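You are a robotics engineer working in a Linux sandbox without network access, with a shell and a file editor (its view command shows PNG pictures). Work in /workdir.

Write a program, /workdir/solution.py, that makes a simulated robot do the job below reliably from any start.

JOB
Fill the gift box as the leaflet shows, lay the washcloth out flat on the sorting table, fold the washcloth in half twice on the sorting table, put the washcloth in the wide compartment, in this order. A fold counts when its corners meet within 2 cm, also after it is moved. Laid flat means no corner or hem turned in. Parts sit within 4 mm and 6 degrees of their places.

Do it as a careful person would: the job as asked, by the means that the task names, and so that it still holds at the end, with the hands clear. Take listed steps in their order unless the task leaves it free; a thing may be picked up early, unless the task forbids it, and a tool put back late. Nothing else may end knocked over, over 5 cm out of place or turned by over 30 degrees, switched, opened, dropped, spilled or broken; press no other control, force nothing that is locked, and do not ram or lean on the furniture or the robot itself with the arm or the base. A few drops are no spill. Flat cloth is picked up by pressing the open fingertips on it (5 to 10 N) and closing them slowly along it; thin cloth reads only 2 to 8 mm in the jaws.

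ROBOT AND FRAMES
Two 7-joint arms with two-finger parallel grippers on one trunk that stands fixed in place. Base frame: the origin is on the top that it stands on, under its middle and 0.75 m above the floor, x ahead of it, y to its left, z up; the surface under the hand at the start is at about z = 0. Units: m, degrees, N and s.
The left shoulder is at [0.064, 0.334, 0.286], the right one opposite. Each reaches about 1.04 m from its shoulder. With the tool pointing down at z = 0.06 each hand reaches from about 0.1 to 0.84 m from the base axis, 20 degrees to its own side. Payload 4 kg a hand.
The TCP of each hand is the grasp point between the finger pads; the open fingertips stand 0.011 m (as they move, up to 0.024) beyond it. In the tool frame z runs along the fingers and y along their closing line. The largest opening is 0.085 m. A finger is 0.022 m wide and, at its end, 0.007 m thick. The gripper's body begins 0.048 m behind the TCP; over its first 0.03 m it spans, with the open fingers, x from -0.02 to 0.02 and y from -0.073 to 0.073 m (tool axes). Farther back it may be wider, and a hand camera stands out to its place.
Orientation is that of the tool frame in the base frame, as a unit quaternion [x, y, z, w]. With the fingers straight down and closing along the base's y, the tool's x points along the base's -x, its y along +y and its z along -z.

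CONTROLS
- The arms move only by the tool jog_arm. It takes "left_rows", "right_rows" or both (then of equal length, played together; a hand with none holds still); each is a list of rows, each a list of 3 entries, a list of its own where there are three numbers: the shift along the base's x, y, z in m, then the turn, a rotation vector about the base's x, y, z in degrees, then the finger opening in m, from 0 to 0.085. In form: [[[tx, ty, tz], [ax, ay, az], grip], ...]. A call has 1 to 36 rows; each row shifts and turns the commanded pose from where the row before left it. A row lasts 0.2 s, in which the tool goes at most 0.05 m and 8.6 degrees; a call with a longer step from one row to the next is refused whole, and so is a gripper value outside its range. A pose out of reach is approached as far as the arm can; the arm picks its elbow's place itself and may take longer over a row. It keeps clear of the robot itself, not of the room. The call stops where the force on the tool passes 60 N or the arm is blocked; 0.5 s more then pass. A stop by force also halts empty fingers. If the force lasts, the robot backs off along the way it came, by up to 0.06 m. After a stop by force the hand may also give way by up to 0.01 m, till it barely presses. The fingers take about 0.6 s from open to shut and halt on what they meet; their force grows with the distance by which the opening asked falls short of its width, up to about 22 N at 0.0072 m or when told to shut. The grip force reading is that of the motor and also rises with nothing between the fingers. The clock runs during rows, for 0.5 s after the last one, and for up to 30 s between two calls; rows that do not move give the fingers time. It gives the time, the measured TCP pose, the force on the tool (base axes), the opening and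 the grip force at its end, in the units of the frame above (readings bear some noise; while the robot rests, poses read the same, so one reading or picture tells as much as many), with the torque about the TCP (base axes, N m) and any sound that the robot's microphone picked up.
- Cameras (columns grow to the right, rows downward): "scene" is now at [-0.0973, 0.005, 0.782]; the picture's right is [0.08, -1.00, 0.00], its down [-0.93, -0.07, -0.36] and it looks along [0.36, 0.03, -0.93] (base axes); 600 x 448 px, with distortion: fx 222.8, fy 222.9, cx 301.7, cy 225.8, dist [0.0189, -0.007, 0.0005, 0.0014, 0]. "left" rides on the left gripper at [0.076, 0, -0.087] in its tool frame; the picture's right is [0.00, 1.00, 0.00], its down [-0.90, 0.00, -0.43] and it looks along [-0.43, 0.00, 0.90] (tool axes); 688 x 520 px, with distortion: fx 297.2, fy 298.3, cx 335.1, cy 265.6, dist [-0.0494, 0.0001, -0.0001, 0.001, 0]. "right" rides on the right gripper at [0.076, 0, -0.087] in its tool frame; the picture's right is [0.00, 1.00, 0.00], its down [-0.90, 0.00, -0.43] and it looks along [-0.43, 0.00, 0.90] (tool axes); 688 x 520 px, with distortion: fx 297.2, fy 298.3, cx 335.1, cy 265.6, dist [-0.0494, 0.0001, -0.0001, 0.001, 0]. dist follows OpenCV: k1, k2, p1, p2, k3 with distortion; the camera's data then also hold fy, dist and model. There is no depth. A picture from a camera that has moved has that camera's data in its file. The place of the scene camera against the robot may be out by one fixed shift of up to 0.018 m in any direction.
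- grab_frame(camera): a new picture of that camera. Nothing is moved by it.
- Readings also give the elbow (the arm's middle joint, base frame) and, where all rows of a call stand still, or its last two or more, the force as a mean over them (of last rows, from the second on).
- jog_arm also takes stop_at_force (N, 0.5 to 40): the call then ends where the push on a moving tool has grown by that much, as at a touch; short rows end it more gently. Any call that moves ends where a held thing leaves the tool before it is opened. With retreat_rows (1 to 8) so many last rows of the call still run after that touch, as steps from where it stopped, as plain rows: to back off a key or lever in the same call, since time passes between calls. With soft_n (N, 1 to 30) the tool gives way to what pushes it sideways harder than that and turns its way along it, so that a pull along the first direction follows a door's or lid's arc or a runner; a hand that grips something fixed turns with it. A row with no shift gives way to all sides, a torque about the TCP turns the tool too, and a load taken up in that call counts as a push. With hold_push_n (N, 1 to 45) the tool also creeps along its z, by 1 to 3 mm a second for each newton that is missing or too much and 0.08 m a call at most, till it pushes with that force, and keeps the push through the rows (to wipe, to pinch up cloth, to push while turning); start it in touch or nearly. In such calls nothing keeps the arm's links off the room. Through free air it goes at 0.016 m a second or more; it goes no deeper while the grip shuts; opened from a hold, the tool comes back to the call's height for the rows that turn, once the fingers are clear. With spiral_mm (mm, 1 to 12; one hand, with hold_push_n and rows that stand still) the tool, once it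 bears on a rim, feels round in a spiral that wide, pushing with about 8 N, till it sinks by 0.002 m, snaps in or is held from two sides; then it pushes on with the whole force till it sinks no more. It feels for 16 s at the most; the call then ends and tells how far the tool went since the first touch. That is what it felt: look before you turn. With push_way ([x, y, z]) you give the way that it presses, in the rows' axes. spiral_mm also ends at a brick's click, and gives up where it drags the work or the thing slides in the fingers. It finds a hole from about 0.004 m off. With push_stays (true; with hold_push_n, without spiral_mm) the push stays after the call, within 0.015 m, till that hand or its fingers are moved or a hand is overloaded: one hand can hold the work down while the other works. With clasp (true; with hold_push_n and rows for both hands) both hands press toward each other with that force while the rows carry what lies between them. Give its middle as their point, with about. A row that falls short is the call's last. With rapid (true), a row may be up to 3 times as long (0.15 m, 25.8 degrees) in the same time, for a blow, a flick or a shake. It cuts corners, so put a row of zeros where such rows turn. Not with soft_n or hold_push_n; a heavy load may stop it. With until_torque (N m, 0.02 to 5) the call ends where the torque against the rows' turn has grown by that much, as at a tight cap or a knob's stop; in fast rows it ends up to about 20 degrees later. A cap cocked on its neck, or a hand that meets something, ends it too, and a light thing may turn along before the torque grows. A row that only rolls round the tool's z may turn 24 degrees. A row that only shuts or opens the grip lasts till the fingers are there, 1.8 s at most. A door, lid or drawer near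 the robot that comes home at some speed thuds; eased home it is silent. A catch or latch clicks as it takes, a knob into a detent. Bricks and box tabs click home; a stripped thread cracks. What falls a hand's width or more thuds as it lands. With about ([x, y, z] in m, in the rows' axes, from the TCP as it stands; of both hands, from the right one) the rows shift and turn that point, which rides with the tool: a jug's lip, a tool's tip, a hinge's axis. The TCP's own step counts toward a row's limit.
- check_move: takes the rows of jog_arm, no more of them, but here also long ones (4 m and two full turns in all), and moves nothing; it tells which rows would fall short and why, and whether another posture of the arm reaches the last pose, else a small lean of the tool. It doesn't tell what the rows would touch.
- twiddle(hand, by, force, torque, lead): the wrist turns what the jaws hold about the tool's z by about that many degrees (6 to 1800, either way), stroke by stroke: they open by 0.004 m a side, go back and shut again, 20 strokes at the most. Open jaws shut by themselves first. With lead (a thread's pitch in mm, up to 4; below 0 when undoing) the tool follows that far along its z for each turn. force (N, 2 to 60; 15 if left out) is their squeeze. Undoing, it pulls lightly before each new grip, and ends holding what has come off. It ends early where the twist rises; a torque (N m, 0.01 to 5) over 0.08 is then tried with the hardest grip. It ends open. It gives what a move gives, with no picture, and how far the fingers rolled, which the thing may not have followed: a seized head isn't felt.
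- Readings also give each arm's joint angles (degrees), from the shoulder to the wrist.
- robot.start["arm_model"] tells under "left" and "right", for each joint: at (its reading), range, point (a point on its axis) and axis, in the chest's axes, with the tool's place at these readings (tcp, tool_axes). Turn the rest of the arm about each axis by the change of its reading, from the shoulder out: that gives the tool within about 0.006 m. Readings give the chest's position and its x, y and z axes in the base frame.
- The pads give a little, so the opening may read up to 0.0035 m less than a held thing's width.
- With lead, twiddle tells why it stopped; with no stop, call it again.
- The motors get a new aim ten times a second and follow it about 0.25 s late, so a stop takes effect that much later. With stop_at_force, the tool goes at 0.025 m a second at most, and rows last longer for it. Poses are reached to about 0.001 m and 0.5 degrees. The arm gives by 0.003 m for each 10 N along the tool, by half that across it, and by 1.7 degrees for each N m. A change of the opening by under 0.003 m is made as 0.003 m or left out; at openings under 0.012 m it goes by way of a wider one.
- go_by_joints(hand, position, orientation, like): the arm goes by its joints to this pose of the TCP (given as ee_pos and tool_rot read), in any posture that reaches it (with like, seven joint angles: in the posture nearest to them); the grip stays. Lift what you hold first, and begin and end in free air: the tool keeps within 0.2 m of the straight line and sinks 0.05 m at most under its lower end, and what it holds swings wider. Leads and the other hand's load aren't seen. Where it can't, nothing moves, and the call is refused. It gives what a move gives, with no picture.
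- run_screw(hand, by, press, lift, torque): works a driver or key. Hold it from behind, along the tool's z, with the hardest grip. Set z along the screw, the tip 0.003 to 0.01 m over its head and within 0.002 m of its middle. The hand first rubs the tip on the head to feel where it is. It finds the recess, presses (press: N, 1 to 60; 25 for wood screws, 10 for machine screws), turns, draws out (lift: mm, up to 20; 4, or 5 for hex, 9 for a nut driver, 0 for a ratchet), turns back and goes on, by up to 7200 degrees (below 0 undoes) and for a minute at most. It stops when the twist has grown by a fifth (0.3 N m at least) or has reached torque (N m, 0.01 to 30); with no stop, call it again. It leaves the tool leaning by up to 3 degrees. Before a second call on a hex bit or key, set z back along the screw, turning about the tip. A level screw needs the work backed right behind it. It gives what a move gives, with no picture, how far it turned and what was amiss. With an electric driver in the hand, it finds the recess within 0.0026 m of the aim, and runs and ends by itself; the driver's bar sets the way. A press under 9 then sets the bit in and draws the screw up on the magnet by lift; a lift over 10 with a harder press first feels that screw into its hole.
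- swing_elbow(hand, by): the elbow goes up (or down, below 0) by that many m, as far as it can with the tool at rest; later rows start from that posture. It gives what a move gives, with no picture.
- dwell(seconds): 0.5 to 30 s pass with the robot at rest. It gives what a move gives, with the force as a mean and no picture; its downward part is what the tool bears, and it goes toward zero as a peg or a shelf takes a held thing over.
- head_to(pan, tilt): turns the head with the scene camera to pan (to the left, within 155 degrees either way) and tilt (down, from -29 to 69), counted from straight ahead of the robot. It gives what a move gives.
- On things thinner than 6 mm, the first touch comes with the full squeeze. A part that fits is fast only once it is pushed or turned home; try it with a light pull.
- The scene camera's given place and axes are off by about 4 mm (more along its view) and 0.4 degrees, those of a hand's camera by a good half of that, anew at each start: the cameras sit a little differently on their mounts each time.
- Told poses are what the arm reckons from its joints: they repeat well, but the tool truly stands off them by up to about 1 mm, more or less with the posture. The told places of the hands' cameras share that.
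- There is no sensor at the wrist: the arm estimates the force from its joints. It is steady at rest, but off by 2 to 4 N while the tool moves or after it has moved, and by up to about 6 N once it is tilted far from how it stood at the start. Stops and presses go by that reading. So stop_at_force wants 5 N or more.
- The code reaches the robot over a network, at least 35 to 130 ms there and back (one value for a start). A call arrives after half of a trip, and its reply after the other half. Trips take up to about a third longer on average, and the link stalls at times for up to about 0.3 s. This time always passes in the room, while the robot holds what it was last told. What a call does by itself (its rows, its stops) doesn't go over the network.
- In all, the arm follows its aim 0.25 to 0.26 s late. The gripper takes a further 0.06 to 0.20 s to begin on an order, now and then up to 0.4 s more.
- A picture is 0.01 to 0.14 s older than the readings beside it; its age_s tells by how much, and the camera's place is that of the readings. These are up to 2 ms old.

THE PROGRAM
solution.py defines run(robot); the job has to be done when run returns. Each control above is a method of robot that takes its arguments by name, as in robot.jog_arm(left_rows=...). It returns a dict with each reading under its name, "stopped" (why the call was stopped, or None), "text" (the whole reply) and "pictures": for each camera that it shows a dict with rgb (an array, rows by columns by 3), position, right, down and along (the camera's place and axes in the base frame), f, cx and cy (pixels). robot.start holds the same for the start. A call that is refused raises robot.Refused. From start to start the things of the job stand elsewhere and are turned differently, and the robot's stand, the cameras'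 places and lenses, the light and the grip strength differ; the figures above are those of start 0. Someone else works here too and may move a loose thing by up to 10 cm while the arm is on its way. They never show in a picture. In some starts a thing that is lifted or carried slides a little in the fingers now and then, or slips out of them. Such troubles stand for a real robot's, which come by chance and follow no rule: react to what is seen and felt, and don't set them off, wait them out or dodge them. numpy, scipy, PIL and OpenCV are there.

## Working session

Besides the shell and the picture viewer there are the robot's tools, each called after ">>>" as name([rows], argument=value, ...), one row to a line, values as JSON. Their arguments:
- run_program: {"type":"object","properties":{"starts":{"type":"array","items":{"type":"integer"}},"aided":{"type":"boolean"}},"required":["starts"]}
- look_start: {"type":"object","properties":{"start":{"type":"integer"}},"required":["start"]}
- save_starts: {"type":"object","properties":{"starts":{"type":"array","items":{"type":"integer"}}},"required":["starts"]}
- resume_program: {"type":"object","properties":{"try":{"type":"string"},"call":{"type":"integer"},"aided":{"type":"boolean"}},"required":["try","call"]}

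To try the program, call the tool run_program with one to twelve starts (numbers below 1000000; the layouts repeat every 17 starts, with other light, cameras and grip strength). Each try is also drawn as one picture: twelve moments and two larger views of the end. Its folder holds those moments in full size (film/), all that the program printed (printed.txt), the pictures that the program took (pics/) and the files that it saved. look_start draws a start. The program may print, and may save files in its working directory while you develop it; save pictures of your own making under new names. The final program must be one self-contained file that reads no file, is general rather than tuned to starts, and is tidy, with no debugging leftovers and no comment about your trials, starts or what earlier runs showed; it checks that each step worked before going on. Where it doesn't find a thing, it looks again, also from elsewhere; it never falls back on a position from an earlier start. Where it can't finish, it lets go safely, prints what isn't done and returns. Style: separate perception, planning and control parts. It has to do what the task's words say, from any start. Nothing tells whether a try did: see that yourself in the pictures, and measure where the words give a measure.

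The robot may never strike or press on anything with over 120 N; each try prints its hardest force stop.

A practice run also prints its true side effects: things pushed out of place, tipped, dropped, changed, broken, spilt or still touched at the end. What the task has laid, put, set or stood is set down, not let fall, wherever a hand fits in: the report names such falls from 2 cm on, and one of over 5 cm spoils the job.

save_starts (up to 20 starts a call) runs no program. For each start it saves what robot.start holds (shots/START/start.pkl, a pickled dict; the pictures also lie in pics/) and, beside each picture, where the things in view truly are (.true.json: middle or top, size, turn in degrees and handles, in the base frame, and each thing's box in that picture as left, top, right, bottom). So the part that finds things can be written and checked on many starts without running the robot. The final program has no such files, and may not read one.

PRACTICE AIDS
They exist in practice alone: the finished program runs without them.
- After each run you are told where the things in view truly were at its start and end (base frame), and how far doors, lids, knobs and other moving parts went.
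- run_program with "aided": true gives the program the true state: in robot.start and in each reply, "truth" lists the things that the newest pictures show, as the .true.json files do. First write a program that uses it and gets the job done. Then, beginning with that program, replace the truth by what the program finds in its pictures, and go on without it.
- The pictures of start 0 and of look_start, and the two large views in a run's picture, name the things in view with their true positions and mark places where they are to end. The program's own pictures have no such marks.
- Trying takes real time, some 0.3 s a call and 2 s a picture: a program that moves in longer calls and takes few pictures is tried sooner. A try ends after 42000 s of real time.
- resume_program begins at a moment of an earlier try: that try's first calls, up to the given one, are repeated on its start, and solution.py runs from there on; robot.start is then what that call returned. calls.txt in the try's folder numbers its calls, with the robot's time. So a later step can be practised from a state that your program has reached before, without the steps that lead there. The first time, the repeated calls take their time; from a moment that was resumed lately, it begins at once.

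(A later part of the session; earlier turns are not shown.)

```bash
cd /workdir && cat src/k_cloth_plan.py
```

```text
# ======================================================================================
# Planning: the washcloth
# ======================================================================================

# The cloth is worked on between the camera mast and the post of the right arm.
LANE = at_height(SHOULDER["right"] * 0.45, 0)
HEM_IN_HAND = CLOTH_SIDE - 0.021


@dataclass
class Pinch:
    """One finger pins the cloth inside its rim and the other sweeps the rim against it."""
    point: np.ndarray
    inward: float
    yaw: float
    lean: np.ndarray
    depth: float = 0.028
    opening: float = 0.038
    height: float = 0.022

    def pose(self, opening, z=0.0):
        pose = Pose.from_tip(at_height(self.point + unit(self.inward) * self.depth, z),
                             self.yaw, self.lean, opening)
        across = pose.rot[:, 1] * np.sign(pose.rot[:, 1] @ unit(self.inward))
        return pose.shifted(-across * opening / 2)


def plan_pinch(room, hand, point, inward, suits=None, lean=0.0, swings=(0, 15, -15), **size):
    """The best pinch of the rim at `point` that is clear and that `suits` what follows."""
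    options = sorted(itertools.product(swings, (0, -4, 3), (0, 5, -5, 10, -10, 15, -15)),
                     key=lambda o: abs(o[0]) / 3 + abs(o[1]) + abs(o[2]))
    for swing, more, aside in options:
        way = inward + swing
        for side in (90, -90):
            pinch = Pinch(point, way, way + side,
                          unit(way) * (lean + more) + unit(way + 90) * aside, **size)
            pinch.yaw = wound(hand, pinch.pose(0.0)).yaw
            poses = [pinch.pose(pinch.opening, 0.003), pinch.pose(0.0, 0.003)]
            if (all(in_reach(hand, pose) for pose in poses + [poses[0].raised(0.07)])
                    and room.clearance(*poses) > 0.002 and (suits is None or suits(pinch))):
                return pinch
    return None


def plan_lane(room):
    """The longest free strip of table through the lane: its far end and its bearing."""
    best = None
    for way in range(-24, 13, 3):
        along = np.arange(0.1, 0.31, 0.005)
        free = room.distance(LANE + along[:, None] * unit(way) + UP * 0.01) > 0.055
        length = along[np.argmin(np.r_[free[:-1], False])]
        if best is None or length - 0.0005 * abs(way + 6) > best[0]:
            best = length - 0.0005 * abs(way + 6), LANE + unit(way) * length, way
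    return best[1:]


def plan_way(room, hand, marks, lean=(0, 0, 0)):
    """Poses through `marks`, pairs of a place for the fingertips and a yaw, leant as needed."""
    poses = []
    for tip, yaw in marks:
        pose = plan_pose(room, hand, tip, yaw, poses[-1].lean * 0.7 if poses else lean, margin=0.01)
        if pose is None:
            raise Failed("no room to carry the cloth")
        poses.append(pose)
    return poses


def plan_trail(room, lane):
    """The left hand hangs the cloth over the far end of the lane and trails it to the near end."""
    far, way = lane
    marks = [(0.0, 0.385), (0.01, 0.35), (0.12, 0.25), (0.18, 0.195), (0.24, 0.14), (0.33, 0.035)]
    return plan_way(room, "left", [(far - unit(way) * along + UP * z, way + 90 - 60 * along)
                                   for along, z in marks])


def plan_flank_pinch(room, outline, end, held):
    """A pinch for the right hand beside the trail's end, well off the cloth's diagonal."""
    axis, options = Frame(held, bearing(end.point - held)), []
    for along in (-0.08, -0.065, -0.05, 0.05, 0.065, 0.08):
        point, way = outline.line(end.index, along - 0.012, along + 0.012)
        options.append((abs(axis.to_local(point)[1]), point, bearing(way) + 90))
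    for _, point, inward in sorted(options, key=lambda option: -option[0]):
        pinch = plan_pinch(room, "right", point, inward, lambda pinch: 60 < pinch.yaw < 240)
        if pinch:
            return pinch
    return None


def plan_drape(room, spread, right_yaw):
    """Hung between the hands, the cloth is draped so that its lowest corner lands in the open."""
    shared = [(0.05, 0.31), (0.125, 0.3), (0.125, 0.26), (0.04, 0.2), (-0.025, 0.13)]
    left = [spread.at(-0.115, v, z) for v, z in shared + [(-0.1, 0.04)]]
    right = [spread.at(0.135, v, z) for v, z in shared] + [spread.at(0.115, -0.05, 0.045)]
    return {"left": plan_way(room, "left", [(tip, spread.yaw + 90) for tip in left]),
            "right": plan_way(room, "right", [(tip, right_yaw) for tip in right])}


def plan_nudge(room):
    """Poses that ease the leaflet back where it leaves too little table for the cloth, or None."""
    u, v, _ = room.leaflet.to_local(SHOULDER["right"])
    by = min(0.038, v + POST_RADIUS + CLOTH_SIDE + 0.052)
    if by < 0.008:
        return None
    z = 0.03
    touch = z * LEAFLET_RIDGE / LEAFLET_HEIGHT - 0.011
    return [wound("left", Pose.from_tip(room.leaflet.at(u, touch + push, z), room.leaflet.yaw + 90))
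            for push in (-0.015, by)]


def plan_spread(room):
    """Where the flat cloth has most room. The frame's v points from the robot to the leaflet."""
    side = np.linspace(-1, 1, 11)
    rim = np.concatenate([np.column_stack(pair) for one in (np.ones(11), -np.ones(11))
                          for pair in ((side, one), (one, side))]) * CLOTH_SIDE / 2
    rim = np.column_stack([rim, np.full(len(rim), 0.003)])
    u, v = np.meshgrid(np.arange(-0.08, 0.081, 0.008), np.arange(-0.03, 0.031, 0.002))
    shifts = np.column_stack([u.ravel(), v.ravel(), np.zeros(u.size)])
    best = None
    for turn in range(-12, 13, 3):
        post = Frame(at_height(SHOULDER["right"], 0), room.leaflet.yaw + turn)
        centres = post.to_base(shifts + [-0.05, POST_RADIUS + CLOTH_SIDE / 2 + 0.02, 0])
        points = centres[:, None] + rim @ post.axes
        far_corners = room.to_leaflet(points[:, [0, 10]]).min(1) - 0.008
        mast = np.linalg.norm(points[..., :2], axis=-1).min(1) - POST_RADIUS
        hand = room.to_robot(centres + [0.11, -CLOTH_SIDE / 2, 0.2] @ post.axes, 0.03)
        tight = np.minimum.reduce([room.distance(points).min(1), far_corners, hand])
        score = (np.minimum(tight, 0.02) + 0.15 * np.minimum(mast, 0.05)
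                 + 0.1 * np.minimum(room.to_box(points).min(1), 0.04) - 0.0001 * abs(turn))
        if best is None or score.max() > best[0]:
            best = score.max(), Frame(centres[score.argmax()], post.yaw)
    return best[1]


SIDE = {"left": -1, "right": 1}


def square_yaw(hand, pinch, hem, spread):
    """Yaw at which the hem that leaves a pinch toward `hem` runs untwisted to the other hand."""
    wanted = spread.yaw + 90 + 90 * SIDE[hand]
    pad_end = pinch.inward + math.copysign(90, wrap(hem - pinch.inward))
    return pinch.yaw + wrap(wanted - hem) + wrap(hem - pad_end)


def plan_hem_pinch(room, hand, corner, far_end, spread, either_way=True):
    """A pinch of `corner` that lets the hem toward `far_end` be laid; with its square yaw."""
    hem = bearing(far_end - corner.point)
    wanted = (0, 180) if hand == "left" and either_way else (180,)

    def suits(pinch):
        return any(abs(square_yaw(hand, pinch, hem, spread) - spread.yaw - turn) < 1
                   for turn in wanted)

    pinch = plan_pinch(room, hand, corner.point, corner.inward, suits)
    return pinch and (pinch, square_yaw(hand, pinch, hem, spread))


def plan_set_down(room, hand, tip, square, turn, lean):
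    """Pose that sets a held corner down, turned from the `square` yaw by as much of `turn` as fits."""
    for most in (15, 40):
        for share in (1.0, 0.6, 1.4, 1.8, 0.2):
            pose = plan_pose(room, hand, tip, square + turn * share, lean, (0.0, 0.018), 0.003, most)
            if pose is not None:
                return pose
    raise Failed("no room to set the cloth down")


def plan_stretch(spread, squares, width):
    """Poses in which the hands hold one hem `width` long, with the cloth hanging free."""
    return {hand: Pose.from_tip(spread.at(SIDE[hand] * width / 2 + 0.015, 0.05, 0.29),
                                squares[hand] - 20 * SIDE[hand], unit(spread.yaw - 90) * 5)
            for hand in HANDS}


def plan_lay(room, spread, squares, width):
    """Paths on which both hands hang the cloth by one hem and lay it down on `spread`."""
    hanging = CLOTH_SIDE - 0.02
    marks = [(0.09, 0.04), (0.0, 0.03), (0.0, 0.012), (0.045, -0.03), (0.09, -0.073),
             (0.135, -0.118), (0.18, -0.163), (0.215, -0.2)]
    paths = {}
    for hand, side in SIDE.items():
        def tip(along, z):
            return spread.at(side * width / 2, along - CLOTH_SIDE / 2, z)
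        end = plan_set_down(room, hand, tip(hanging + 0.003, 0.008), squares[hand], -45 * side,
                            np.zeros(3))
        yaws = np.interp([along for along, _ in marks], (0.1, hanging),
                         (squares[hand] - 20 * side, end.yaw))
        paths[hand] = plan_way(room, hand, [(tip(along, hanging + above), yaw)
                                            for (along, above), yaw in zip(marks, yaws)]) + [end]
    return paths


FOLD_ARC = [(0.115, 0.125), (0.055, 0.072), (0.012, 0.03), (0.0, 0.0)]


def plan_fold_over(room, hand, target, back, yaws):
    """Poses that carry a held edge down to `target`, coming from the bearing `back`."""
    marks = [(target + unit(back) * along + UP * above, np.interp(along, (0.02, 0.16), yaws[::-1]))
             for along, above in FOLD_ARC]
    return plan_way(room, hand, marks)


FOLDED_WIDTH = CLOTH_SIDE / 2 + 0.005


def end_pinch(strip, aside=0.045, lean=10.0):
    """The pinch for the second fold; `strip` has its origin in the middle of the open side."""
    inward = strip.yaw + 180
    return Pinch(strip.at(CLOTH_SIDE / 2, aside), inward, strip.yaw + 90, unit(inward) * lean)


def plan_strip(room, spread):
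    """Where the cloth should lie after its first fold, so that the hand gets at its far end."""
    best, half = None, CLOTH_SIDE / 2
    rim = [(u, v, 0.01) for u in np.linspace(-half, half, 7) for v in (0, 0.04, 0.09, FOLDED_WIDTH)]
    for u, v in itertools.product(np.arange(-0.06, 0.021, 0.005), np.arange(-0.04, 0.011, 0.005)):
        strip = Frame(spread.at(u, v), spread.yaw)
        pinch = end_pinch(strip)
        set_down = Pose.from_tip(strip.at(0.014 - half, 0.02, 0.016), strip.yaw + 135, grip=0.025)
        rooms = [room.distance(strip.to_base(rim)).min() - 0.008,
                 room.clearance(pinch.pose(pinch.opening, 0.003)), room.clearance(set_down) + 0.01]
        score = min(*rooms, 0.02) + 0.2 * np.minimum(rooms, 0.03).sum() - 0.02 * abs(u)
        if best is None or score > best[0]:
            best = score, strip, rooms
    print("  strip", ab(best[1].origin), np.round(best[2], 3)) #DBG
    return best[1]


def pad_pinch(pad, sides):
    """The pinch that takes all four layers, at the open edge that faces away from the box."""
    return Pinch(pad.at(0.002 - sides[0] / 2, -0.015), pad.yaw, pad.yaw + 90, unit(pad.yaw) * 20,
                 depth=0.035, opening=0.05, height=0.05)


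def plan_stow(room, pad, pinch):
    """Poses that lift the pad by one edge, hang it into the wide compartment and lay it down."""
    box, half, hanging = room.box, FOLDED_WIDTH / 2, FOLDED_WIDTH - pinch.depth + 0.012
    aside = pad.to_local(pinch.point)[1]
    start, end = pinch.pose(0.0).tip, pinch.depth - half - 0.004
    yaw = pinch.yaw + box.yaw - pad.yaw
    marks = [(start + unit(pad.yaw) * along + UP * z, pinch.yaw)
             for along, z in ((0.005, 0.045), (0.03, 0.11), (0.08, hanging + BOX_RIM + 0.025))]
    marks += [(box.at(u, WIDE_MIDDLE + aside, z), yaw) for u, z in (
        (0.05, hanging + BOX_RIM + 0.025), (0.05, hanging + BOX_FLOOR + 0.01),
        (end + 0.06, 0.105), (end + 0.018, 0.07), (end, 0.035))]
    poses = []
    for tip, yaw in marks:
        lean = pinch.lean if tip[2] < 0.08 else unit(box.yaw) * 10
        pose = plan_pose(room, "left", tip, yaw, lean, margin=-1)
        if pose is None:
            raise Failed("the compartment is out of reach")
        poses.append(pose)
    return poses
```

```bash
cd /workdir && cat src/p_cloth_job.py
```

```text
# ======================================================================================
# The job: the washcloth
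# ======================================================================================

class ClothWork(Worker):

    HELD = 0.0013

    def holds(self, hand):
        return self.arms.grip[hand] == 0 and self.arms.opening(hand) > self.HELD

    def check_held(self, *hands):
        if not all(self.holds(hand) for hand in hands):
            raise Failed("the cloth slipped out of the fingers")

    def survey(self, hand, target, height=0.38, z=0.004, yaws=(45, 225, 135, 90, 180, 270)):
        """The cloth's whole outline, looked for at `target` first and then elsewhere."""
        for attempt in range(4):
            pose = plan_view(self.room, hand, at_height(target, 0), height, yaws)
            outline = find_cloth(self.look_from(hand, pose), self.room, z)
            log_outline(self.arms, hand, outline) #DBG
            if outline is not None and (outline.whole or attempt > 1):
                return outline
            if outline is None:
                outline = find_cloth(self.arms.look("scene"), self.room, on_hand=False)
            if outline is not None:
                target = outline.centre
            height, yaws = height + 0.03, yaws[1:] + yaws[:1]
        raise Failed("the washcloth is not in sight")

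    def pinch(self, hand, pinch, corner=True, flat=False):
        """Take the rim; a last look from close above corrects the aim at a corner."""
        arms = self.arms
        above = pinch.pose(pinch.opening, pinch.height + 0.053)
        outline = find_cloth(self.look_from(hand, above), self.room)
        log_outline(self.arms, hand, outline) #DBG
        if outline is None or min(span(p, pinch.point) for p in outline.points) > 0.02:
            raise Failed("the cloth is no longer where it was seen")
        seen = outline.corner_near(pinch.point, 0.015) if corner else None
        if seen is not None:
            pinch = replace(pinch, point=outline.squared(seen) if flat else seen.point)
            print("   aim", ab(seen.point), ab(pinch.point)) if flat else 0 #DBG
        for slant in (0, 6):
            pinch = replace(pinch, lean=pinch.lean + unit(pinch.inward) * slant)
            arms.go(hand, pinch.pose(pinch.opening, pinch.height))
            if not arms.probe({hand: pinch.pose(pinch.opening, -0.008)}):
                raise Failed("the fingers did not meet the table")
            z = arms.pose(hand).tip[2] #DBG
            openings = [*np.linspace(pinch.opening, 0.38 * pinch.opening, 4), 0.0, 0.0]
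            arms.press(hand, [pinch.pose(opening) for opening in openings], force=8.0)
            print("  pinched", hand, "z %.4f" % z, "op", arms.opening(hand), "gf", arms.reading[hand + "_grip_force"], "lean", np.round(pinch.lean), true_gap(arms.pose(hand).tip)) #DBG
            if self.holds(hand):
                return pinch
            arms.go(hand, arms.pose(hand).raised(0.015))
        raise Failed("the fingers did not catch the cloth")

    def let_go(self, *hands, opening=0.025):
        """Open the hands where they are and lift them off."""
        poses = {hand: self.arms.pose(hand).opened(opening) for hand in hands}
        self.arms.move({hand: [pose, pose, pose.raised(max(0.0, 0.1 - pose.p[2]))]
                        for hand, pose in poses.items()})

    def give_up_hold(self):
        """Lower what the hands still hold onto the table, as far as they can, and let go."""
        paths = {}
        for hand in filter(self.holds, HANDS):
            pose = self.arms.pose(hand)
            tip = self.spread.at(SIDE[hand] * 0.085, 0.03, 0.04)
            low = plan_pose(self.room, hand, tip, pose.yaw, grips=(0.025,))
            if low is not None and pose.p[2] > 0.08:
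                low = low.opened(0.0)
                paths[hand] = [low.raised(pose.p[2] - low.p[2]), low]
        with suppress(Stopped):
            if paths:
                self.arms.move(paths, step=0.03)
        for hand in HANDS:
            with suppress(Stopped):
                self.let_go(hand)

    def first_pinch(self, outline, tried):
        """A pinch for the left hand at the most corner-like place of a crumpled cloth."""
        def promise(corner):
            return (min(corner.flaw, 2.5) - 15 * span(corner.point, outline.centre)
                    + 3 * sum(span(corner.point, point) < 0.02 for point in tried))

        places = [(corner.point, corner.inward) for corner in sorted(outline.corners, key=promise)]
        for index in range(0, len(outline.points), 15):
            middle, way = outline.line(index, -0.015, 0.015)
            places.append((middle, bearing(way) + 90))
        for point, inward in places:
            pinch = plan_pinch(self.room, "left", point, inward, lambda pinch: 0 < pinch.yaw < 200)
            if pinch and self.arms.can_follow({"left": [pinch.pose(pinch.opening, 0.1),
                                                        pinch.pose(pinch.opening)]}):
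                tried.append(point)
                return pinch
        raise Failed("the cloth lies where no hand gets at it")

    def outline_at(self, hand, target, height, yaws):
        pose = plan_view(self.room, hand, at_height(target, 0), height, yaws)
        outline = find_cloth(self.look_from(hand, pose), self.room)
        log_outline(self.arms, hand, outline) #DBG
        if outline is None or not outline.corners:
            raise Failed("no corner of the cloth is in sight")
        return outline

    def trail(self, pinch):
        """Hang the cloth from the left hand and draw it out; returns its outline and far end."""
        arms, way = self.arms, self.lane[1]
        self.park("right")
        self.pinch("left", pinch)
        poses = plan_trail(self.room, self.lane)
        start = arms.pose("left")
        lift = start.blend(poses[0], 0.4)
        arms.go("left", start.raised(0.04), lift.raised(0.3 - lift.p[2]), poses[0], step=0.035)
        arms.wait(0.6)
        arms.go("left", *poses[1:], step=0.03)
        self.check_held("left")
        held = arms.pose("left").tip
        outline = self.outline_at("right", held + unit(way) * 0.28, 0.25, [way + 90, way + 270])
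        end = max(outline.corners, key=lambda corner: span(corner.point, held) - 0.01 * corner.flaw)
        print(" trail length %.3f" % span(end.point, held), "held", true_gap(held), "end", true_gap(end.point), "flaw %.1f" % end.flaw) #DBG
        return outline, end

    def take_corner_and_flank(self, pinch):
        """End with a corner in the left hand and the rim near the opposite one in the right.

        What hangs lowest is always a corner, and from a corner the cloth trails longest.
        """
        for attempt in range(5):
            outline, end = self.trail(pinch)
            held = self.arms.pose("left").tip
            if span(end.point, held) > (0.3 if attempt else 0.33):
                pinch = plan_flank_pinch(self.room, outline, end, held)
                if pinch:
                    return self.pinch("right", pinch, corner=False)
            self.let_go("left")
            pinch = plan_pinch(self.room, "left", end.point, end.inward,
                               lambda pinch: 0 < pinch.yaw < 200)
            if pinch is None:
                break
        raise Failed("no corner came free")

    def draw_out_hem(self, pinch):
        """Get both ends of a hem into the hands; returns the yaws that may leave it untwisted."""
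        arms, spread = self.arms, self.spread
        pinch = self.take_corner_and_flank(pinch)
        paths = plan_drape(self.room, spread, max(pinch.yaw + spread.yaw - self.lane[1], 65))
        self.lift({hand: paths[hand][:2] for hand in HANDS})
        arms.look("left"); print("   hang", true_cloth(), [ab(arms.pose(h).tip) for h in HANDS]) #DBG
        arms.move({hand: paths[hand][2:] for hand in HANDS}, step=0.025)
        self.let_go("right")
        self.check_held("left")
        held = arms.pose("left").tip
        outline = self.outline_at("right", spread.at(0.015, 0.05), 0.22, [spread.yaw + 180])
        for corner in sorted(outline.corners, key=lambda corner: 0.015 * corner.flaw
                             - spread.to_local(corner.point)[1]):
            length = span(corner.point, held)
            print("   apex", ab(corner.point), "len %.3f ang %.0f flaw %.1f" % (length, corner.angle, corner.flaw), true_gap(corner.point)) #DBG
            if corner.flaw < 2 and 0.18 < length < CLOTH_SIDE + 0.01 and spread.to_local(corner.point)[1] > 0:
                plan = plan_hem_pinch(self.room, "right", corner, held, spread)
                if plan:
                    self.pinch("right", plan[0])
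                    return {"left": [spread.yaw + 180, spread.yaw], "right": [plan[1]]}
        raise Failed("no side corner landed in the open")

    def take_free_hem(self, outline):
        """Take both ends of a hem that lies open on the leaflet's side, if there is one."""
        for right, left in free_hems(outline):
            if abs(wrap(bearing(right.point - left.point) - self.spread.yaw)) > 50:
                continue
            plans = {"left": plan_hem_pinch(self.room, "left", left, right.point, self.spread),
                     "right": plan_hem_pinch(self.room, "right", right, left.point, self.spread)}
            if all(plans.values()):
                for hand, (pinch, _) in plans.items():
                    self.pinch(hand, pinch)
                return {hand: [square] for hand, (_, square) in plans.items()}
        return None

    def lift(self, paths):
        """Raise the cloth in both hands onto `paths` without pulling it taut on the way."""
        ways = {}
        for hand, path in paths.items():
            part_way = self.arms.pose(hand).blend(path[0], 0.3)
            ways[hand] = [part_way.raised(0.15 - part_way.p[2])] + path
        self.arms.move(ways, step=0.03)
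        self.check_held(*HANDS)

    def feel_hem(self, choices):
        """The yaws at which the hem is longest, as a twist shortens it, and its length."""
        arms, slack, felt = self.arms, HEM_IN_HAND - 0.04, []
        for yaws in itertools.product(choices["left"], choices["right"]):
            squares = dict(zip(HANDS, yaws))
            paths = {hand: [pose] for hand, pose in plan_stretch(self.spread, squares, slack).items()}
            if felt:
                arms.move(paths)
            else:
                self.lift(paths)
            arms.probe(plan_stretch(self.spread, squares, HEM_IN_HAND + 0.04), force=6.0)
            self.check_held(*HANDS)
            felt.append((arms.tips_apart(), squares))
            print(" felt %.4f" % felt[-1][0], squares, bool(arms.reading["stopped"])) #DBG
            arms.move({hand: [pose] for hand, pose in plan_stretch(self.spread, squares, slack).items()})
        length, squares = max(felt, key=lambda pair: pair[0])
        if abs(length - HEM_IN_HAND) > 0.03:
            raise Failed("the hands do not hold the ends of one hem")
        arms.move({hand: [pose] for hand, pose in plan_stretch(self.spread, squares, slack).items()})
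        return squares, length

    def lay_flat(self, choices):
        squares, length = self.feel_hem(choices)
        paths = plan_lay(self.room, self.spread, squares, min(length - 0.008, HEM_IN_HAND))
        self.arms.move({hand: paths[hand][:2] for hand in HANDS}, step=0.025)
        self.arms.wait(0.6)
        self.arms.move({hand: paths[hand][2:] for hand in HANDS}, step=0.022)
        self.check_held(*HANDS)
        self.let_go(*HANDS)

    def make_room(self):
        poses = plan_nudge(self.room)
        if poses:
            self.travel("left", poses[0])
            self.arms.go("left", poses[1], poses[1].blend(poses[0], 0.4).raised(0.03), step=0.012)
            self.find_leaflet()
        self.lane, self.spread = plan_lane(self.room), plan_spread(self.room)
        self.strip = plan_strip(self.room, self.spread)
        print("lane", ab(self.lane[0]), self.lane[1], "spread", ab(self.spread.origin), self.spread.yaw + 45) #DBG

    def flatten(self):
        tried = []
        for _ in range(10):
            try:
                self.park("right")
                outline = self.survey("left", self.spread.origin)
                corners = flat_corners(outline)
                print("survey t", self.arms.reading["t"], "area %.2f" % (outline.area / CLOTH_SIDE ** 2), "flat", corners is not None, true_cloth()) #DBG
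                if corners:
                    return outline
                self.lay_flat(self.take_free_hem(outline)
                              or self.draw_out_hem(self.first_pinch(outline, tried)))
            except Failed as trouble:
                print("Flattening starts over:", trouble)
                self.give_up_hold()
        raise Failed("the washcloth did not come to lie flat")

    def lower_corner(self, hand, expected):
        """The corner on the table near `expected`, seen by a hand that holds the cloth up."""
        for camera in (hand, OTHER[hand]):
            outline = find_cloth(self.arms.look(camera), self.room)
            log_outline(self.arms, camera, outline) #DBG
            near = [corner for corner in outline.corners if corner.flaw < 2
                    and span(corner.point, expected) < 0.06] if outline else []
            if near:
                corner = min(near, key=lambda corner: span(corner.point, expected))
                print("   lower", hand, ab(corner.point), "expected", ab(expected), "flaw %.1f" % corner.flaw, true_gap(corner.point)) #DBG
                return corner
        raise Failed("the corner to fold onto is not in sight")

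    def fold_first(self, outline, inset=(0.014, 0.021), z=0.016, ahead=-0.010):
        """Both hands take the far hem, draw the cloth away from the robot and fold it toward it."""
        arms, room, strip, half = self.arms, self.room, self.strip, CLOTH_SIDE / 2
        cloth, _ = cloth_frame(outline, self.spread.yaw)
        far = {hand: outline.corner_near(cloth.at(side * half, half), 0.04)
               for hand, side in SIDE.items()}
        plans = {hand: plan_hem_pinch(room, hand, far[hand], far[OTHER[hand]].point, cloth, False)
                 for hand in HANDS}
        if not all(plans.values()):
            raise Failed("the far corners are out of reach")
        for hand, (pinch, _) in plans.items():
            self.pinch(hand, pinch)
        width, hem = HEM_IN_HAND - 0.008, strip.to_local(cloth.at(0, half))[1]
        squares = {hand: square + strip.yaw - cloth.yaw for hand, (_, square) in plans.items()}
        arms.move({hand: plan_way(room, hand, [
            (cloth.at(side * (width - 0.008) / 2, half - 0.017, 0.03), plans[hand][1] - 35 * side),
            (strip.at(side * (width - 0.004) / 2, hem - 0.012, 0.055), squares[hand] - 25 * side),
            (strip.at(side * width / 2, 0.172, 0.14), squares[hand] + 15 * side)])
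            for hand, side in SIDE.items()}, step=0.02)
        self.check_held(*HANDS)
        lower = {hand: self.lower_corner(hand, strip.at(side * half, 0)).point
                 for hand, side in SIDE.items()}
        hem = Frame(at_height((lower["left"] + lower["right"]) / 2, 0),
                    bearing(lower["right"] - lower["left"]))
        arms.move({hand: plan_fold_over(room, hand, hem.at(side * (half - inset[0]) + ahead, inset[1], z),
                                        hem.yaw + 90, (hem.yaw + 180 + 15 * side,
                                                       hem.yaw + 180 + 45 * side))
                   for hand, side in SIDE.items()}, step=0.02)
        self.check_held(*HANDS)
        print("  tips", [ab(arms.pose(h).tip) for h in HANDS]) #DBG
        self.let_go(*HANDS)

    def fold_second(self, outline, lean=10.0, inset=0.041, z=0.026, aside=0.045):
        """The left hand takes the end near the box, draws the cloth on and folds it back."""
        arms, room, half = self.arms, self.room, CLOTH_SIDE / 2
        strip = open_side(outline, self.strip.yaw)
        pinch = self.pinch("left", end_pinch(strip, aside, lean), corner=False)
        arms.go("left", *plan_way(room, "left", [
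            (strip.at(half - 0.025, aside, 0.05), pinch.yaw),
            (strip.at(half + 0.015, aside, 0.135), pinch.yaw)], pinch.lean), step=0.02)
        self.check_held("left")
        lower = self.lower_corner("left", strip.at(-0.04, 0))
        edge = Frame(at_height(lower.point, 0), lower.inward - 45)
        print("  edge yaw", edge.yaw, strip.yaw) #DBG
        arms.go("left", *plan_fold_over(room, "left", edge.at(inset, aside, z), edge.yaw,
                                        (pinch.yaw, edge.yaw + 90)), step=0.02)
        self.check_held("left")
        print("  tip", ab(arms.pose("left").tip)) #DBG
        self.let_go("left", opening=0.03)

    def check_fold(self, target, z, most):
        """The folded cloth's outline. Corners that miss each other make it longer or wider."""
        self.park("right")
        outline = self.survey("left", target, 0.26, z)
        _, sides = cloth_frame(outline, self.strip.yaw)
        print("  FOLD rect", np.round(sides, 4), "area %.4f" % outline.area, gaps()) #DBG
        if (sides > most).any():
            raise Failed("the corners do not meet")
        return outline

    def stow(self, outline):
        arms = self.arms
        pad, sides = cloth_frame(outline, self.strip.yaw)
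        pinch = self.pinch("left", pad_pinch(pad, sides), corner=False)
        poses = plan_stow(self.room, pad, pinch)
        arms.go("left", *poses[:3], step=0.02)
        self.check_held("left")
        print("  up", arms.opening("left")) #DBG
        arms.go("left", *poses[3:5], step=0.025)
        arms.go("left", *poses[5:], step=0.015)
        self.let_go("left", opening=0.04)
        self.look_at("left", self.room.box.at(0, WIDE_MIDDLE), 0.25, (45, 135, 225))
        print("  STOWED", fold_report(), np.round(self.room.box.to_local(true_corners()), 3).tolist()) #DBG

    def pack(self):
        self.make_room()
        for _ in range(3):
            outline = self.flatten()
            try:
                self.fold_first(outline)
                self.fold_second(self.check_fold(self.strip.at(0, 0.065), 0.012, (0.295, 0.155)))
                return self.stow(self.check_fold(self.strip.at(0.05, 0.065), 0.02, (0.165, 0.165)))
            except Failed as trouble:
                print("Folding starts over:", trouble)
                self.give_up_hold()
        raise Failed("the washcloth is not folded and packed")
```

```bash
cd /workdir && cat tmp/head.py tmp/f1.py tmp/f2.py src/y_debug.py src/z_main.py dev/run_cloth.py dev/sub.py dev/lg.sh
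```

```text
def setup113(robot):
    arms, room = Arms(robot), Room()
    arms.mount["left"] = np.array([1.23e-03, 6.4e-04, 4.4e-05, -2.57e-03, -3.73e-03, 9.99e-03])
    arms.mount["right"] = np.array([0.00389, -0.00154, -0.00395, -0.00251, -0.00958, 0.01088])
    room.box = Frame(np.array([0.327, -0.419, 0]), -45)
    room.leaflet = Frame(np.array([0.394, -0.023, 0]) - unit(49) * 0.0965, -41)
    w = ClothWork(arms, room); w.make_room()
    return arms, room, w

def stereo(w, target, yaw):
    base = plan_view(w.room, "left", target, 0.17, [yaw])
    for shift in ((0, 0), (0.035, 0), (-0.035, 0), (0, 0.03)):
        w.look_from("left", base.shifted(P(*shift)))
    print("stereo", ab(target), fold_report())


def variant(V):
    n = int(open('/workdir/tmp/count').read()); open('/workdir/tmp/count', 'w').write(str(n + 1)); print(V[n]); return V[n]


def late(self, hand, expected):
    outline = find_cloth(self.arms.look(hand), self.room); log_outline(self.arms, hand, outline)
    c = outline and outline.corner_near(expected, 0.02)
    print("   late", hand, c and (ab(c.point - expected), "flaw %.1f" % c.flaw, true_gap(c.point)), true_gap(expected))
    return c.point if c and c.flaw < 1 else expected

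def unpinch(self, plans, z):
    paths = {h: [p.pose(o, z) for o in (0.012, 0.022, 0.03, 0.03)] for h, p in plans.items()}
    self.arms.move({h: q + [q[-1].raised(0.02), q[-1].raised(0.08)] for h, q in paths.items()})

def fold1(self, outline, V):
    arms, room, strip, half = self.arms, self.room, self.strip, CLOTH_SIDE / 2
    cloth, _ = cloth_frame(outline, self.spread.yaw); note_order(cloth)
    far = {hand: outline.corner_near(cloth.at(side * half, half), 0.04) for hand, side in SIDE.items()}
    plans = {hand: plan_hem_pinch(room, hand, far[hand], far[OTHER[hand]].point, cloth, False) for hand in HANDS}
    for hand, (pinch, _) in plans.items():
        self.pinch(hand, replace(pinch, depth=V["d1"], opening=V["d1"] + 0.01), flat=True)
    width, hem = HEM_IN_HAND - 0.008, strip.to_local(cloth.at(0, half))[1]
    squares = {hand: square + strip.yaw - cloth.yaw for hand, (_, square) in plans.items()}
    arms.move({hand: plan_way(room, hand, [
        (cloth.at(side * (width - 0.008) / 2, half - 0.017, 0.03), plans[hand][1] - 35 * side),
        (strip.at(side * (width - 0.004) / 2, hem - 0.012, 0.055), squares[hand] - 25 * side),
        (strip.at(side * width / 2, 0.172, 0.14), squares[hand] + 5 * side),
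        (strip.at(side * width / 2, 0.11, 0.125), squares[hand] + 20 * side)])
        for hand, side in SIDE.items()}, step=0.02)
    self.check_held(*HANDS)
    lower = {hand: self.lower_corner(hand, strip.at(side * half, 0)).point for hand, side in SIDE.items()}
    def downs(lower):
        hem = Frame(at_height((lower["left"] + lower["right"]) / 2, 0), bearing(lower["right"] - lower["left"]))
        return hem, {hand: Pinch(hem.at(side * (half + 0.004) + V["ahead"], 0), hem.yaw + 90 + 45 * side, hem.yaw + 180 + 45 * side, np.zeros(3), V["r1"]) for hand, side in SIDE.items()}
    hem, down = downs(lower)
    arms.move({hand: plan_way(room, hand, [(down[hand].pose(0, z).tip + unit(hem.yaw + 90) * along, hem.yaw + 180 + turn * side)
               for along, z, turn in ((0.05, 0.085, 35), (0.012, 0.046, 45), (0.004, 0.032, 45))]) for hand, side in SIDE.items()}, step=0.02)
    hem, down = downs({hand: late(self, hand, lower[hand]) for hand in HANDS})
    for hand in HANDS:
        down[hand].lean = plan_pose(room, hand, down[hand].pose(0, V["z1"]).tip, down[hand].yaw, grips=(0, 0.03), margin=0.004).lean
    arms.move({hand: [down[hand].pose(0, V["z1"])] for hand in HANDS}, step=0.012)
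    print("  F", [arms.force(h) for h in HANDS], [np.round(down[h].lean) for h in HANDS])
    unpinch(self, down, V["z1"])

def fold2(self, outline, V):
    arms, room, half, aside = self.arms, self.room, CLOTH_SIDE / 2, V["aside"]
    strip = open_side(outline, self.strip.yaw)
    pinch = self.pinch("left", replace(end_pinch(strip, aside, V.get("l2", 10)), depth=V["d2"], opening=V["d2"] + 0.01), corner=False)
    arms.go("left", *plan_way(room, "left", [
        (strip.at(half - 0.025, aside, 0.05), pinch.yaw),
        (strip.at(half + 0.015, aside, 0.135), pinch.yaw),
        (strip.at(half - 0.04, aside, 0.125), pinch.yaw)], pinch.lean), step=0.02)
    lower = self.lower_corner("left", strip.at(-0.04, 0)).point
    def down(lower):
        return Pinch(Frame(at_height(lower, 0), strip.yaw).at(0, aside), strip.yaw, strip.yaw + 90, np.zeros(3), V["r2"])
    arms.go("left", *plan_way(room, "left", [(down(lower).pose(0, z).tip + unit(strip.yaw) * along, strip.yaw + 90)
               for along, z in ((0.05, 0.09), (0.012, 0.055), (0.004, 0.042))]), step=0.02)
    d = down(late(self, "left", lower))
    arms.go("left", d.pose(0, V["z2"]), step=0.012)
    print("  F", arms.force("left"))
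    unpinch(self, {"left": d}, V["z2"])

def stow2(self, outline, V):
    arms = self.arms
    pad, sides = cloth_frame(outline, self.strip.yaw)
    pinch = Pinch(pad.at(0.002 - sides[0] / 2, V.get("a3", -0.015)), pad.yaw, pad.yaw + 90, unit(pad.yaw) * V["l3"], depth=V["d3"], opening=V["d3"] + 0.014, height=0.05)
    pinch = self.pinch("left", pinch, corner=False)
    poses = plan_stow(self.room, pad, pinch)
    arms.go("left", *poses[:3], step=0.02)
    arms.go("left", *poses[3:5], step=0.025)
    arms.go("left", *poses[5:], step=0.015)
    last = poses[-1]; box = self.room.box
    d = Pinch(last.tip - unit(box.yaw) * V["d3"], box.yaw, last.yaw, last.lean, V["d3"])
    paths = [d.pose(o, V["z3"]) for o in (0, 0.016, 0.028, 0.04, 0.04)]
    print("  room", self.room.clearance(*paths, inside=True))
    arms.go("left", *paths, paths[-1].raised(0.02), paths[-1].raised(0.09))
    self.look_at("left", self.room.box.at(0, WIDE_MIDDLE), 0.25, (45, 135, 225))
    print("  STOWED", gaps())

def chain(w, V):
    w.park("right"); outline = w.survey("left", w.spread.origin)
    fold1(w, outline, V)
    o = w.check_fold(w.strip.at(0, 0.065), 0.012, (0.295, 0.155))
    fold2(w, o, V)
    o = w.check_fold(w.strip.at(0.05, 0.065), 0.02, (0.165, 0.165))
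    stow2(w, o, V)

def stow_spine(w, outline, V):
    arms, room, box = w.arms, w.room, w.room.box
    pad, sides = cloth_frame(outline, w.strip.yaw); w.park("left")
    inward = pad.yaw + 180
    pinch = Pinch(pad.at(sides[0] / 2, V["a3"]), inward, pad.yaw + 90, unit(inward) * V["l3"], depth=V["d3"], opening=V["d3"] + 0.014, height=0.05)
    pinch.yaw = wound("right", pinch.pose(0)).yaw
    print("room", room.clearance(pinch.pose(pinch.opening, 0.012)), in_reach("right", pinch.pose(0, 0.012)))
    pinch = w.pinch("right", pinch, corner=False)
    arms.look("right"); print("pinched", gaps())
    start = pinch.pose(0).tip; yaw = pinch.yaw + box.yaw - pad.yaw
    def at(tip, yaw, lean): return plan_pose(room, "right", tip, yaw, lean, margin=-1)
    arms.go("right", *[at(start + unit(pad.yaw) * u + UP * z, pinch.yaw, pinch.lean) for u, z in V["lift"]], step=0.02)
    arms.look("right"); print("up", arms.opening("right"), gaps(), ab(arms.pose("right").tip))
    lean = -unit(box.yaw) * V["l4"]
    poses = [at(box.at(u, WIDE_MIDDLE + V["a3"], z), yaw, lean) for u, z in V["path"]]
    print("room", [round(room.clearance(p, inside=True), 3) for p in poses], round(room.clearance(poses[-1].opened(0.04), inside=True), 3))
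    arms.go("right", *poses[:V["n"]], step=0.02)
    arms.look("right"); print("in", gaps(), np.round(box.to_local(true_corners()), 3).tolist())
    arms.go("right", *poses[V["n"]:], step=0.012)
    arms.look("right"); print("down", gaps())
    w.let_go("right", opening=0.04)
    w.look_at("right", box.at(0, WIDE_MIDDLE), 0.25, (45, 135, 225))
    print("  STOWED", gaps(), np.round(box.to_local(true_corners()[0]), 3).tolist())
import pickle, os
DBG = dict(n=0, truth={}, verbose=False)
S2 = math.sqrt(.5)
import builtins
def print(*a):
    if os.path.exists('/workdir/src') and os.getcwd() == '/workdir': return builtins.print(*a)
    with open('log.txt', 'a') as f: builtins.print('[%d]' % DBG['n'], *a, file=f)
def ab(p): return np.round([S2 * (p[0] - p[1]), S2 * (p[0] + p[1]), p[2]], 3).tolist()
def P(a, b, z=0.0): return np.array([S2 * (a + b), S2 * (b - a), z])
def note_truth(reading):
    seen = {}
    for t in reading.get('truth') or []: seen.setdefault(t['name'], []).append(t)
    DBG['truth'].update(seen)
def log_picture(arms, camera, reply):
    DBG['n'] += 1; note_truth(reply); DBG['pic'] = reply['pictures'][camera]
    p = dict(reply['pictures'][camera]); rgb = p.pop('rgb')
    cv2.imwrite('v%03d.png' % DBG['n'], rgb[:, :, ::-1])
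    pickle.dump(dict(p, truth=reply.get('truth'), camera=camera, mount=arms.mount[camera], cast=arms.cast[camera], t=arms.reading['t']), open('v%03d.pkl' % DBG['n'], 'wb'))
def log_jog(arms, steps, trouble):
    if DBG['verbose'] or (trouble and 'force on' not in trouble and 'grown' not in trouble):
        for h in steps:
            q = arms.pose(h)
            print('   jog', h, 't', arms.reading['t'], ab(q.p), 'goal', ab(steps[h][-1].p), 'yaw %.0f/%.0f' % (q.yaw, steps[h][-1].yaw), 'F', arms.force(h), 'op', arms.opening(h), (trouble or '')[:110])
        if trouble and 'short' in trouble: print('    ', [l[:250] for l in arms.reading['text'].split('\n') if 'reach' in l])
def true_corners():
    t = DBG['truth'].get('washcloth')
    return np.array(t[0]['own_corners']) if t else None
def true_gap(p):
    C = true_corners()
    if C is None: return ''
    d = np.linalg.norm((C - p)[:, :2], axis=1); return 'c%d:%.0fmm' % (d.argmin(), d.min() * 1000)
def true_cloth():
    t = DBG['truth'].get('washcloth')
    return ('open %.2f top %.3f' % (t[0]['lies_open'], t[0]['top_z']), [ab(c) for c in t[0]['own_corners']]) if t else ''
def fold_report():
    t = DBG['truth']['washcloth'][0]; C = np.array([ab(c) for c in t['own_corners']])
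    D = np.linalg.norm(C[:, None] - C[None], axis=2); H = np.linalg.norm((C[:, None] - C[None])[..., :2], axis=2); near = D < 0.1
    return 'gap3d %.3f xy %.3f top %.3f' % (D[near].max(), H[near].max(), t['top_z']), C.tolist()
def gaps():
    r, C = fold_report(); C = np.array(C); C = C[np.argsort(C[:, 2])]
    if np.ptp(C[:, 0]) > 0.15:
        W, E = C[C[:, 0] < C[:, 0].mean()], C[C[:, 0] > C[:, 0].mean()]
        return r + ' W %s E %s' % tuple((np.r_[X[1, :2] - X[0, :2], X[1, 2]] * 1000).round().astype(int).tolist() for X in (W, E))
    C = np.array(fold_report()[1]); k = DBG.get('order') or [0, 1, 2, 3]
    return r + ' ' + str(((C[k] - [*C[k[0], :2], 0]) * 1000).round().astype(int).tolist())
def note_order(cloth):
    L = cloth.to_local(true_corners()); DBG['order'] = [int(np.argmax(L[:, :2] @ d)) for d in ((-1, -1), (-1, 1), (1, 1), (1, -1))]
def log_outline(arms, hand, outline):
    v = View(DBG['pic']); im = cv2.convertScaleAbs(v.rgb[:, :, ::-1].copy(), alpha=1.3)
    if outline is not None:
        for c in outline.corners:
            q = tuple(v.project(c.point).astype(int).tolist()); cv2.circle(im, q, 6, (0, 255, 255), 1); cv2.putText(im, '%.0f' % c.angle, (q[0] + 6, q[1]), 0, 0.45, (0, 255, 255), 1)
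    if true_corners() is not None:
        for c in true_corners(): cv2.circle(im, tuple(v.project(c).astype(int).tolist()), 2, (0, 255, 0), -1)
    cv2.imwrite('o%03d.jpg' % DBG['n'], im)
def true_leaflet(room):
    L = DBG['truth']['gift leaflet'][0]; room.leaflet = Frame(at_height(L['centre'], 0) - unit(L['yaw'] + 90) * 0.0965, L['yaw'])
def true_room(robot):
    room = Room(); note_truth(robot.start); T = DBG['truth']
    if 'gift box' not in T: T['gift box'] = [dict(centre=[0.327, -0.419, 0], yaw=-45)]
    L = T['gift leaflet'][0]; room.leaflet = Frame(at_height(L['centre'], 0) - unit(L['yaw'] + 90) * 0.0965, L['yaw'])
    B = T['gift box'][0]; room.box = Frame(at_height(B['centre'], 0), B['yaw'])
    return room


def true_part(part, frame):
    ts = DBG['truth'].get(part.name)
    if not ts: return ''
    c = frame.at(0, 0, -part.height / 2); t = min(ts, key=lambda t: math.dist(t['centre'], c)); d = (np.array(t['centre']) - c) * 1e3
    return '%s y%.1f t%s/%.1f@%.0f' % (np.round([S2 * (d[0] - d[1]), S2 * (d[0] + d[1]), d[2]], 1).tolist(), 0 if part.colour else wrap(t['yaw'] - frame.yaw, 180), t.get('tilt'), frame.tilt, bearing(frame.lean) + 45)
def true_in_hand(part, grasp, frame, arms):
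    now = arms.pose('right'); nom = grasp.pose(frame); R = now.rot @ nom.rot.T
    up = R @ frame.axes[2]
    f = Frame(now.p + R @ (frame.origin - nom.p), bearing(R @ frame.axes[0]), unit(bearing(up)) * math.degrees(math.acos(min(1, up[2]))))
    pickle.dump((part.name, part.length, part.colour, f.origin, f.yaw, f.lean, grasp.along), open('h%03d.pkl' % DBG['n'], 'wb'))
    return true_part(part, f) + ' op %.4f' % arms.opening('right')


def run(robot):
    arms, room = Arms(robot), Room()
    survey, box, cloth = Survey(arms, room), BoxWork(arms, room), ClothWork(arms, room)
    try:
        survey.rise()
        survey.find_leaflet()
        survey.park("left")
        survey.find_box()
        box.look_around()
        survey.adjust_left_camera()
        rows = survey.read_leaflet()
        survey.park("left")
        box.fill(plan_parts(rows))
        box.park("right")
        print("BOX DONE", arms.reading["t"]) #DBG
        cloth.pack()
    except Failed as trouble:
        print("Not done:", trouble)
    print("end", arms.reading["t"]) #DBG


def run(robot):
    arms, room = Arms(robot), Room()
    survey, w = Survey(arms, room), ClothWork(arms, room)
    try:
        survey.rise()
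        survey.find_leaflet()
        survey.park("left")
        survey.find_box()
        survey.park("right")
        survey.adjust_left_camera()
        w.pack()
    except Failed as e:
        print('FAILED', e)
    except Exception:
        import traceback; print('CRASH', traceback.format_exc())
    print('end', arms.reading['t'])
def sub(f,a,b):
    f='/workdir/src/'+f; s=open(f).read(); assert s.count(a)==1,(f,s.count(a),a); open(f,'w').write(s.replace(a,b))
def cut(f,a,b,new=''):
    f='/workdir/src/'+f; s=open(f).read(); i=s.index(a); j=s.index(b,i) if b else len(s); open(f,'w').write(s[:i]+new+s[j:])
#!/bin/bash
# lg.sh run start [width]
echo "== $2"; grep -v -E "^\[[0-9]+\] (box|  strip|lane|   hang|   elbow|  tips|  edge|  tip)" runs/$1_start$2/log.txt | sed -E "s/np.float64//g; s/\('open ([0-9.]+) top [0-9.]+', .*\]\]\)/open \1/; s/lean \[ ?-?0\. +-?0\. +0\.\] //; s/\{'left': \((-?[0-9]+)[^}]*\}/\1/; s/; the commanded.*//; s/ +/ /g" | cut -c1-${3:-200}
```

```bash
cd /workdir && for f in tmp/r2.py tmp/r3.py tmp/r4.py; do echo "## $f"; cat $f; done; tail -n 12 runs/060_start113/log.txt | cut -c1-250; cat tmp/ed.py | head -5; cat dev/build.py
```

```text
## tmp/r2.py

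def trial(w, hand, k, lean0, lean1, depth, force=8.0, n=5):
    arms = w.arms
    arms.look(hand); C = true_corners(); c = C[k]; inward = bearing(C.mean(0) - c)
    pinch = plan_pinch(w.room, hand, at_height(c, 0), inward, lean=lean0, depth=depth, opening=depth + 0.01)
    if pinch is None: return print("no plan", k)
    w.travel(hand, pinch.pose(pinch.opening, 0.03))
    arms.probe({hand: pinch.pose(pinch.opening, -0.008)})
    ops = [*np.linspace(pinch.opening, 0.014, n), 0.0, 0.0]
    ls = np.r_[np.linspace(0, 1, n) ** 2 * 0.8, 1, 1] * (lean1 - lean0)
    poses = [replace(pinch, lean=pinch.lean + unit(pinch.inward) * l).pose(o) for o, l in zip(ops, ls)]
    rows = [[((b.tip - a.tip) + (a.rot[:, 2] - b.rot[:, 2]) * 0.023).tolist(), turn_between(a, b).tolist(), float(b.grip)] for a, b in zip(poses[:1] * 2 + poses, poses[:1] + poses)]
    arms.reading = arms.robot.jog_arm(**{hand + "_rows": rows}, hold_push_n=force); arms.grip[hand] = 0.0
    arms.look(hand); c1 = true_corners()[k]; now = arms.pose(hand); op = arms.opening(hand)
    loc = (c1 - now.tip) @ now.rot
    arms.go(hand, now.raised(0.02), now.raised(0.04)); arms.look(hand); up = arms.opening(hand); z_up = true_corners()[k][2]
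    arms.go(hand, now.raised(0.012), now.raised(0.012).opened(0.03), now.raised(0.012).opened(0.03), now.raised(0.07).opened(0.03))
    arms.look(hand); c2 = true_corners()[k]
    print("c%d lean %d..%d d %.3f: z0 %.3f; in pinch z %.3f along finger %.3f op %.4f/%.4f zup %.3f; after z %.3f moved %.3f" % (k, lean0, lean1, depth, c[2], c1[2], -loc[2], op, up, z_up, c2[2], span(c2, c)))

def run(robot):
    arms, room, w = setup113(robot); w.park("right")
    for k, l0, l1, d in ((2, 8, 8, 0.028), (2, 8, 24, 0.028), (2, 0, 0, 0.028), (2, 8, 24, 0.028), (3, 8, 8, 0.028), (3, 8, 24, 0.028), (3, 14, 14, 0.028), (3, 8, 8, 0.02), (1, 8, 8, 0.028), (0, 8, 8, 0.028), (0, 0, 0, 0.028)):
        try: trial(w, "left", k, l0, l1, d)
        except Failed as e: print(k, e)
## tmp/r3.py

def run(robot):
    arms, room, w = setup113(robot); w.park("right")
    stereo(w, P(0.31, 0.05), 45)
    def rep(t): arms.look("left"); print(t, gaps())
    arms.wait(20); rep("waited")
    def tipat(inside, z):
        return wound("left", Pose.from_tip(P(0.36, 0.008, z) + unit(90) * inside, 90 + 90))
    for secs in (0.5, 15):
        w.travel("left", tipat(0.012, 0.04)); arms.probe({"left": tipat(0.012, -0.005)}, force=8.0); z = arms.pose("left").tip[2]
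        arms.wait(secs); rep("pressing z %.4f" % z); arms.go("left", tipat(0.012, 0.02), tipat(0.012, 0.06)); rep("pressed %s" % secs)
    for z in (0.011, 0.008):
        w.travel("left", tipat(0.045, 0.04)); arms.go("left", tipat(0.045, z), step=0.01)
        arms.go("left", tipat(-0.005, z), tipat(-0.012, 0.004), tipat(-0.025, 0.004), step=0.006); arms.go("left", tipat(-0.025, 0.06)); rep("ironed %s" % z)
## tmp/r4.py

BASE = dict(d3=0.045, l3=15, l4=15, a3=0.0, lift=((0, 0.04), (0.01, 0.08)), n=3, path=[(-0.10, 0.105), (-0.05, 0.1), (-0.01, 0.07), (0.025, 0.045), (0.042, 0.035)])
def run(robot):
    arms, room, w = setup113(robot); DBG['order'] = [1, 0, 3, 2]
    V = BASE | variant([{}, dict(lift=((0, 0.05), (0, 0.11), (0.03, 0.17)), n=3, path=[(-0.1, 0.165), (-0.07, 0.15), (-0.055, 0.125), (-0.02, 0.095), (0.015, 0.06), (0.042, 0.035)])])
    stow_spine(w, w.check_fold(w.strip.at(0.05, 0.065), 0.02, (0.165, 0.165)), V)
[0]   strip [0.216, -0.031, 0.0] [0.028 0.023 0.027]
[0] lane [0.361, 0.106, 0.0] -6 spread [0.244, 0.001, 0.0] 4
[0] {'lift': ((0, 0.05), (0, 0.11), (0.03, 0.17)), 'n': 3, 'path': [(-0.1, 0.165), (-0.07, 0.15), (-0.055, 0.125), (-0.02, 0.095), (0.015, 0.06), (0.042, 0.035)]}
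[1]   FOLD rect [0.143  0.1346] area 0.0180 gap3d 0.028 xy 0.017 top 0.035 [[0, 0, 4], [-5, -3, 9], [-17, -3, 9], [-6, 2, 31]]
[1] room 0.03406774340215529 True
[2]   pinched right z 0.0098 op 0.0094 gf 44.5 lean [-11.  10.   0.] c1:104mm
[3] pinched gap3d 0.028 xy 0.016 top 0.042 [[0, 0, 4], [-5, -2, 8], [-16, -1, 8], [-5, 2, 31]]
[4] up 0.009 gap3d 0.055 xy 0.047 top 0.196 [[0, 0, 59], [-21, -8, 65], [-27, 0, 59], [-46, -9, 87]] [0.316, 0.054, 0.168]
[4] room [np.float64(0.107), np.float64(0.095), np.float64(0.075), np.float64(0.072), np.float64(0.048), np.float64(0.012)] 0.006
[5] in gap3d 0.032 xy 0.017 top 0.153 [[0, 0, 41], [-5, -2, 44], [-10, 7, 35], [-17, 1, 66]] [[-0.11, -0.016, 0.044], [-0.105, -0.014, 0.041], [-0.122, -0.013, 0.066], [-0.115, -0.007, 0.035]]
[6] down gap3d 0.026 xy 0.019 top 0.065 [[0, 0, 15], [-6, -2, 20], [-19, 3, 17], [-7, 1, 40]]
[7]   STOWED gap3d 0.027 xy 0.020 top 0.046 [[0, 0, 14], [-6, -2, 20], [-20, 4, 17], [-6, 1, 40]] [-0.049, -0.016, 0.02]
import sys; sys.path.insert(0,'/workdir/dev')
from sub import *
sub('h_cloth_seen.py','''    def rectangle(self):''','''    def squared(self, corner):
        """Where the corner would lie without its curl: where its two hems meet."""
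        if not self.seen[self.stretch(corner.index, -0.06, 0.06)].all():
"""build.py [final | runfile]: join src/*.py into solution.py"""
import sys,glob,re
mode=sys.argv[1] if len(sys.argv)>1 else 'dev'
out=''
for f in sorted(glob.glob('/workdir/src/*.py')):
    n=f.split('/')[-1]
    if n.startswith('y_') and mode=='final': continue
    if n.startswith('z_') and mode not in('final','dev'): continue
    out+=open(f).read()
if mode=='final': out=''.join(l for l in out.splitlines(True) if '#DBG' not in l)
elif mode=='-': out+=sys.stdin.read()
elif mode!='dev': out+=open(mode).read()
open(sys.argv[2] if len(sys.argv)>2 else '/workdir/solution.py','w').write(out.rstrip('\n')+'\n')
compile(out,'solution.py','exec')
```

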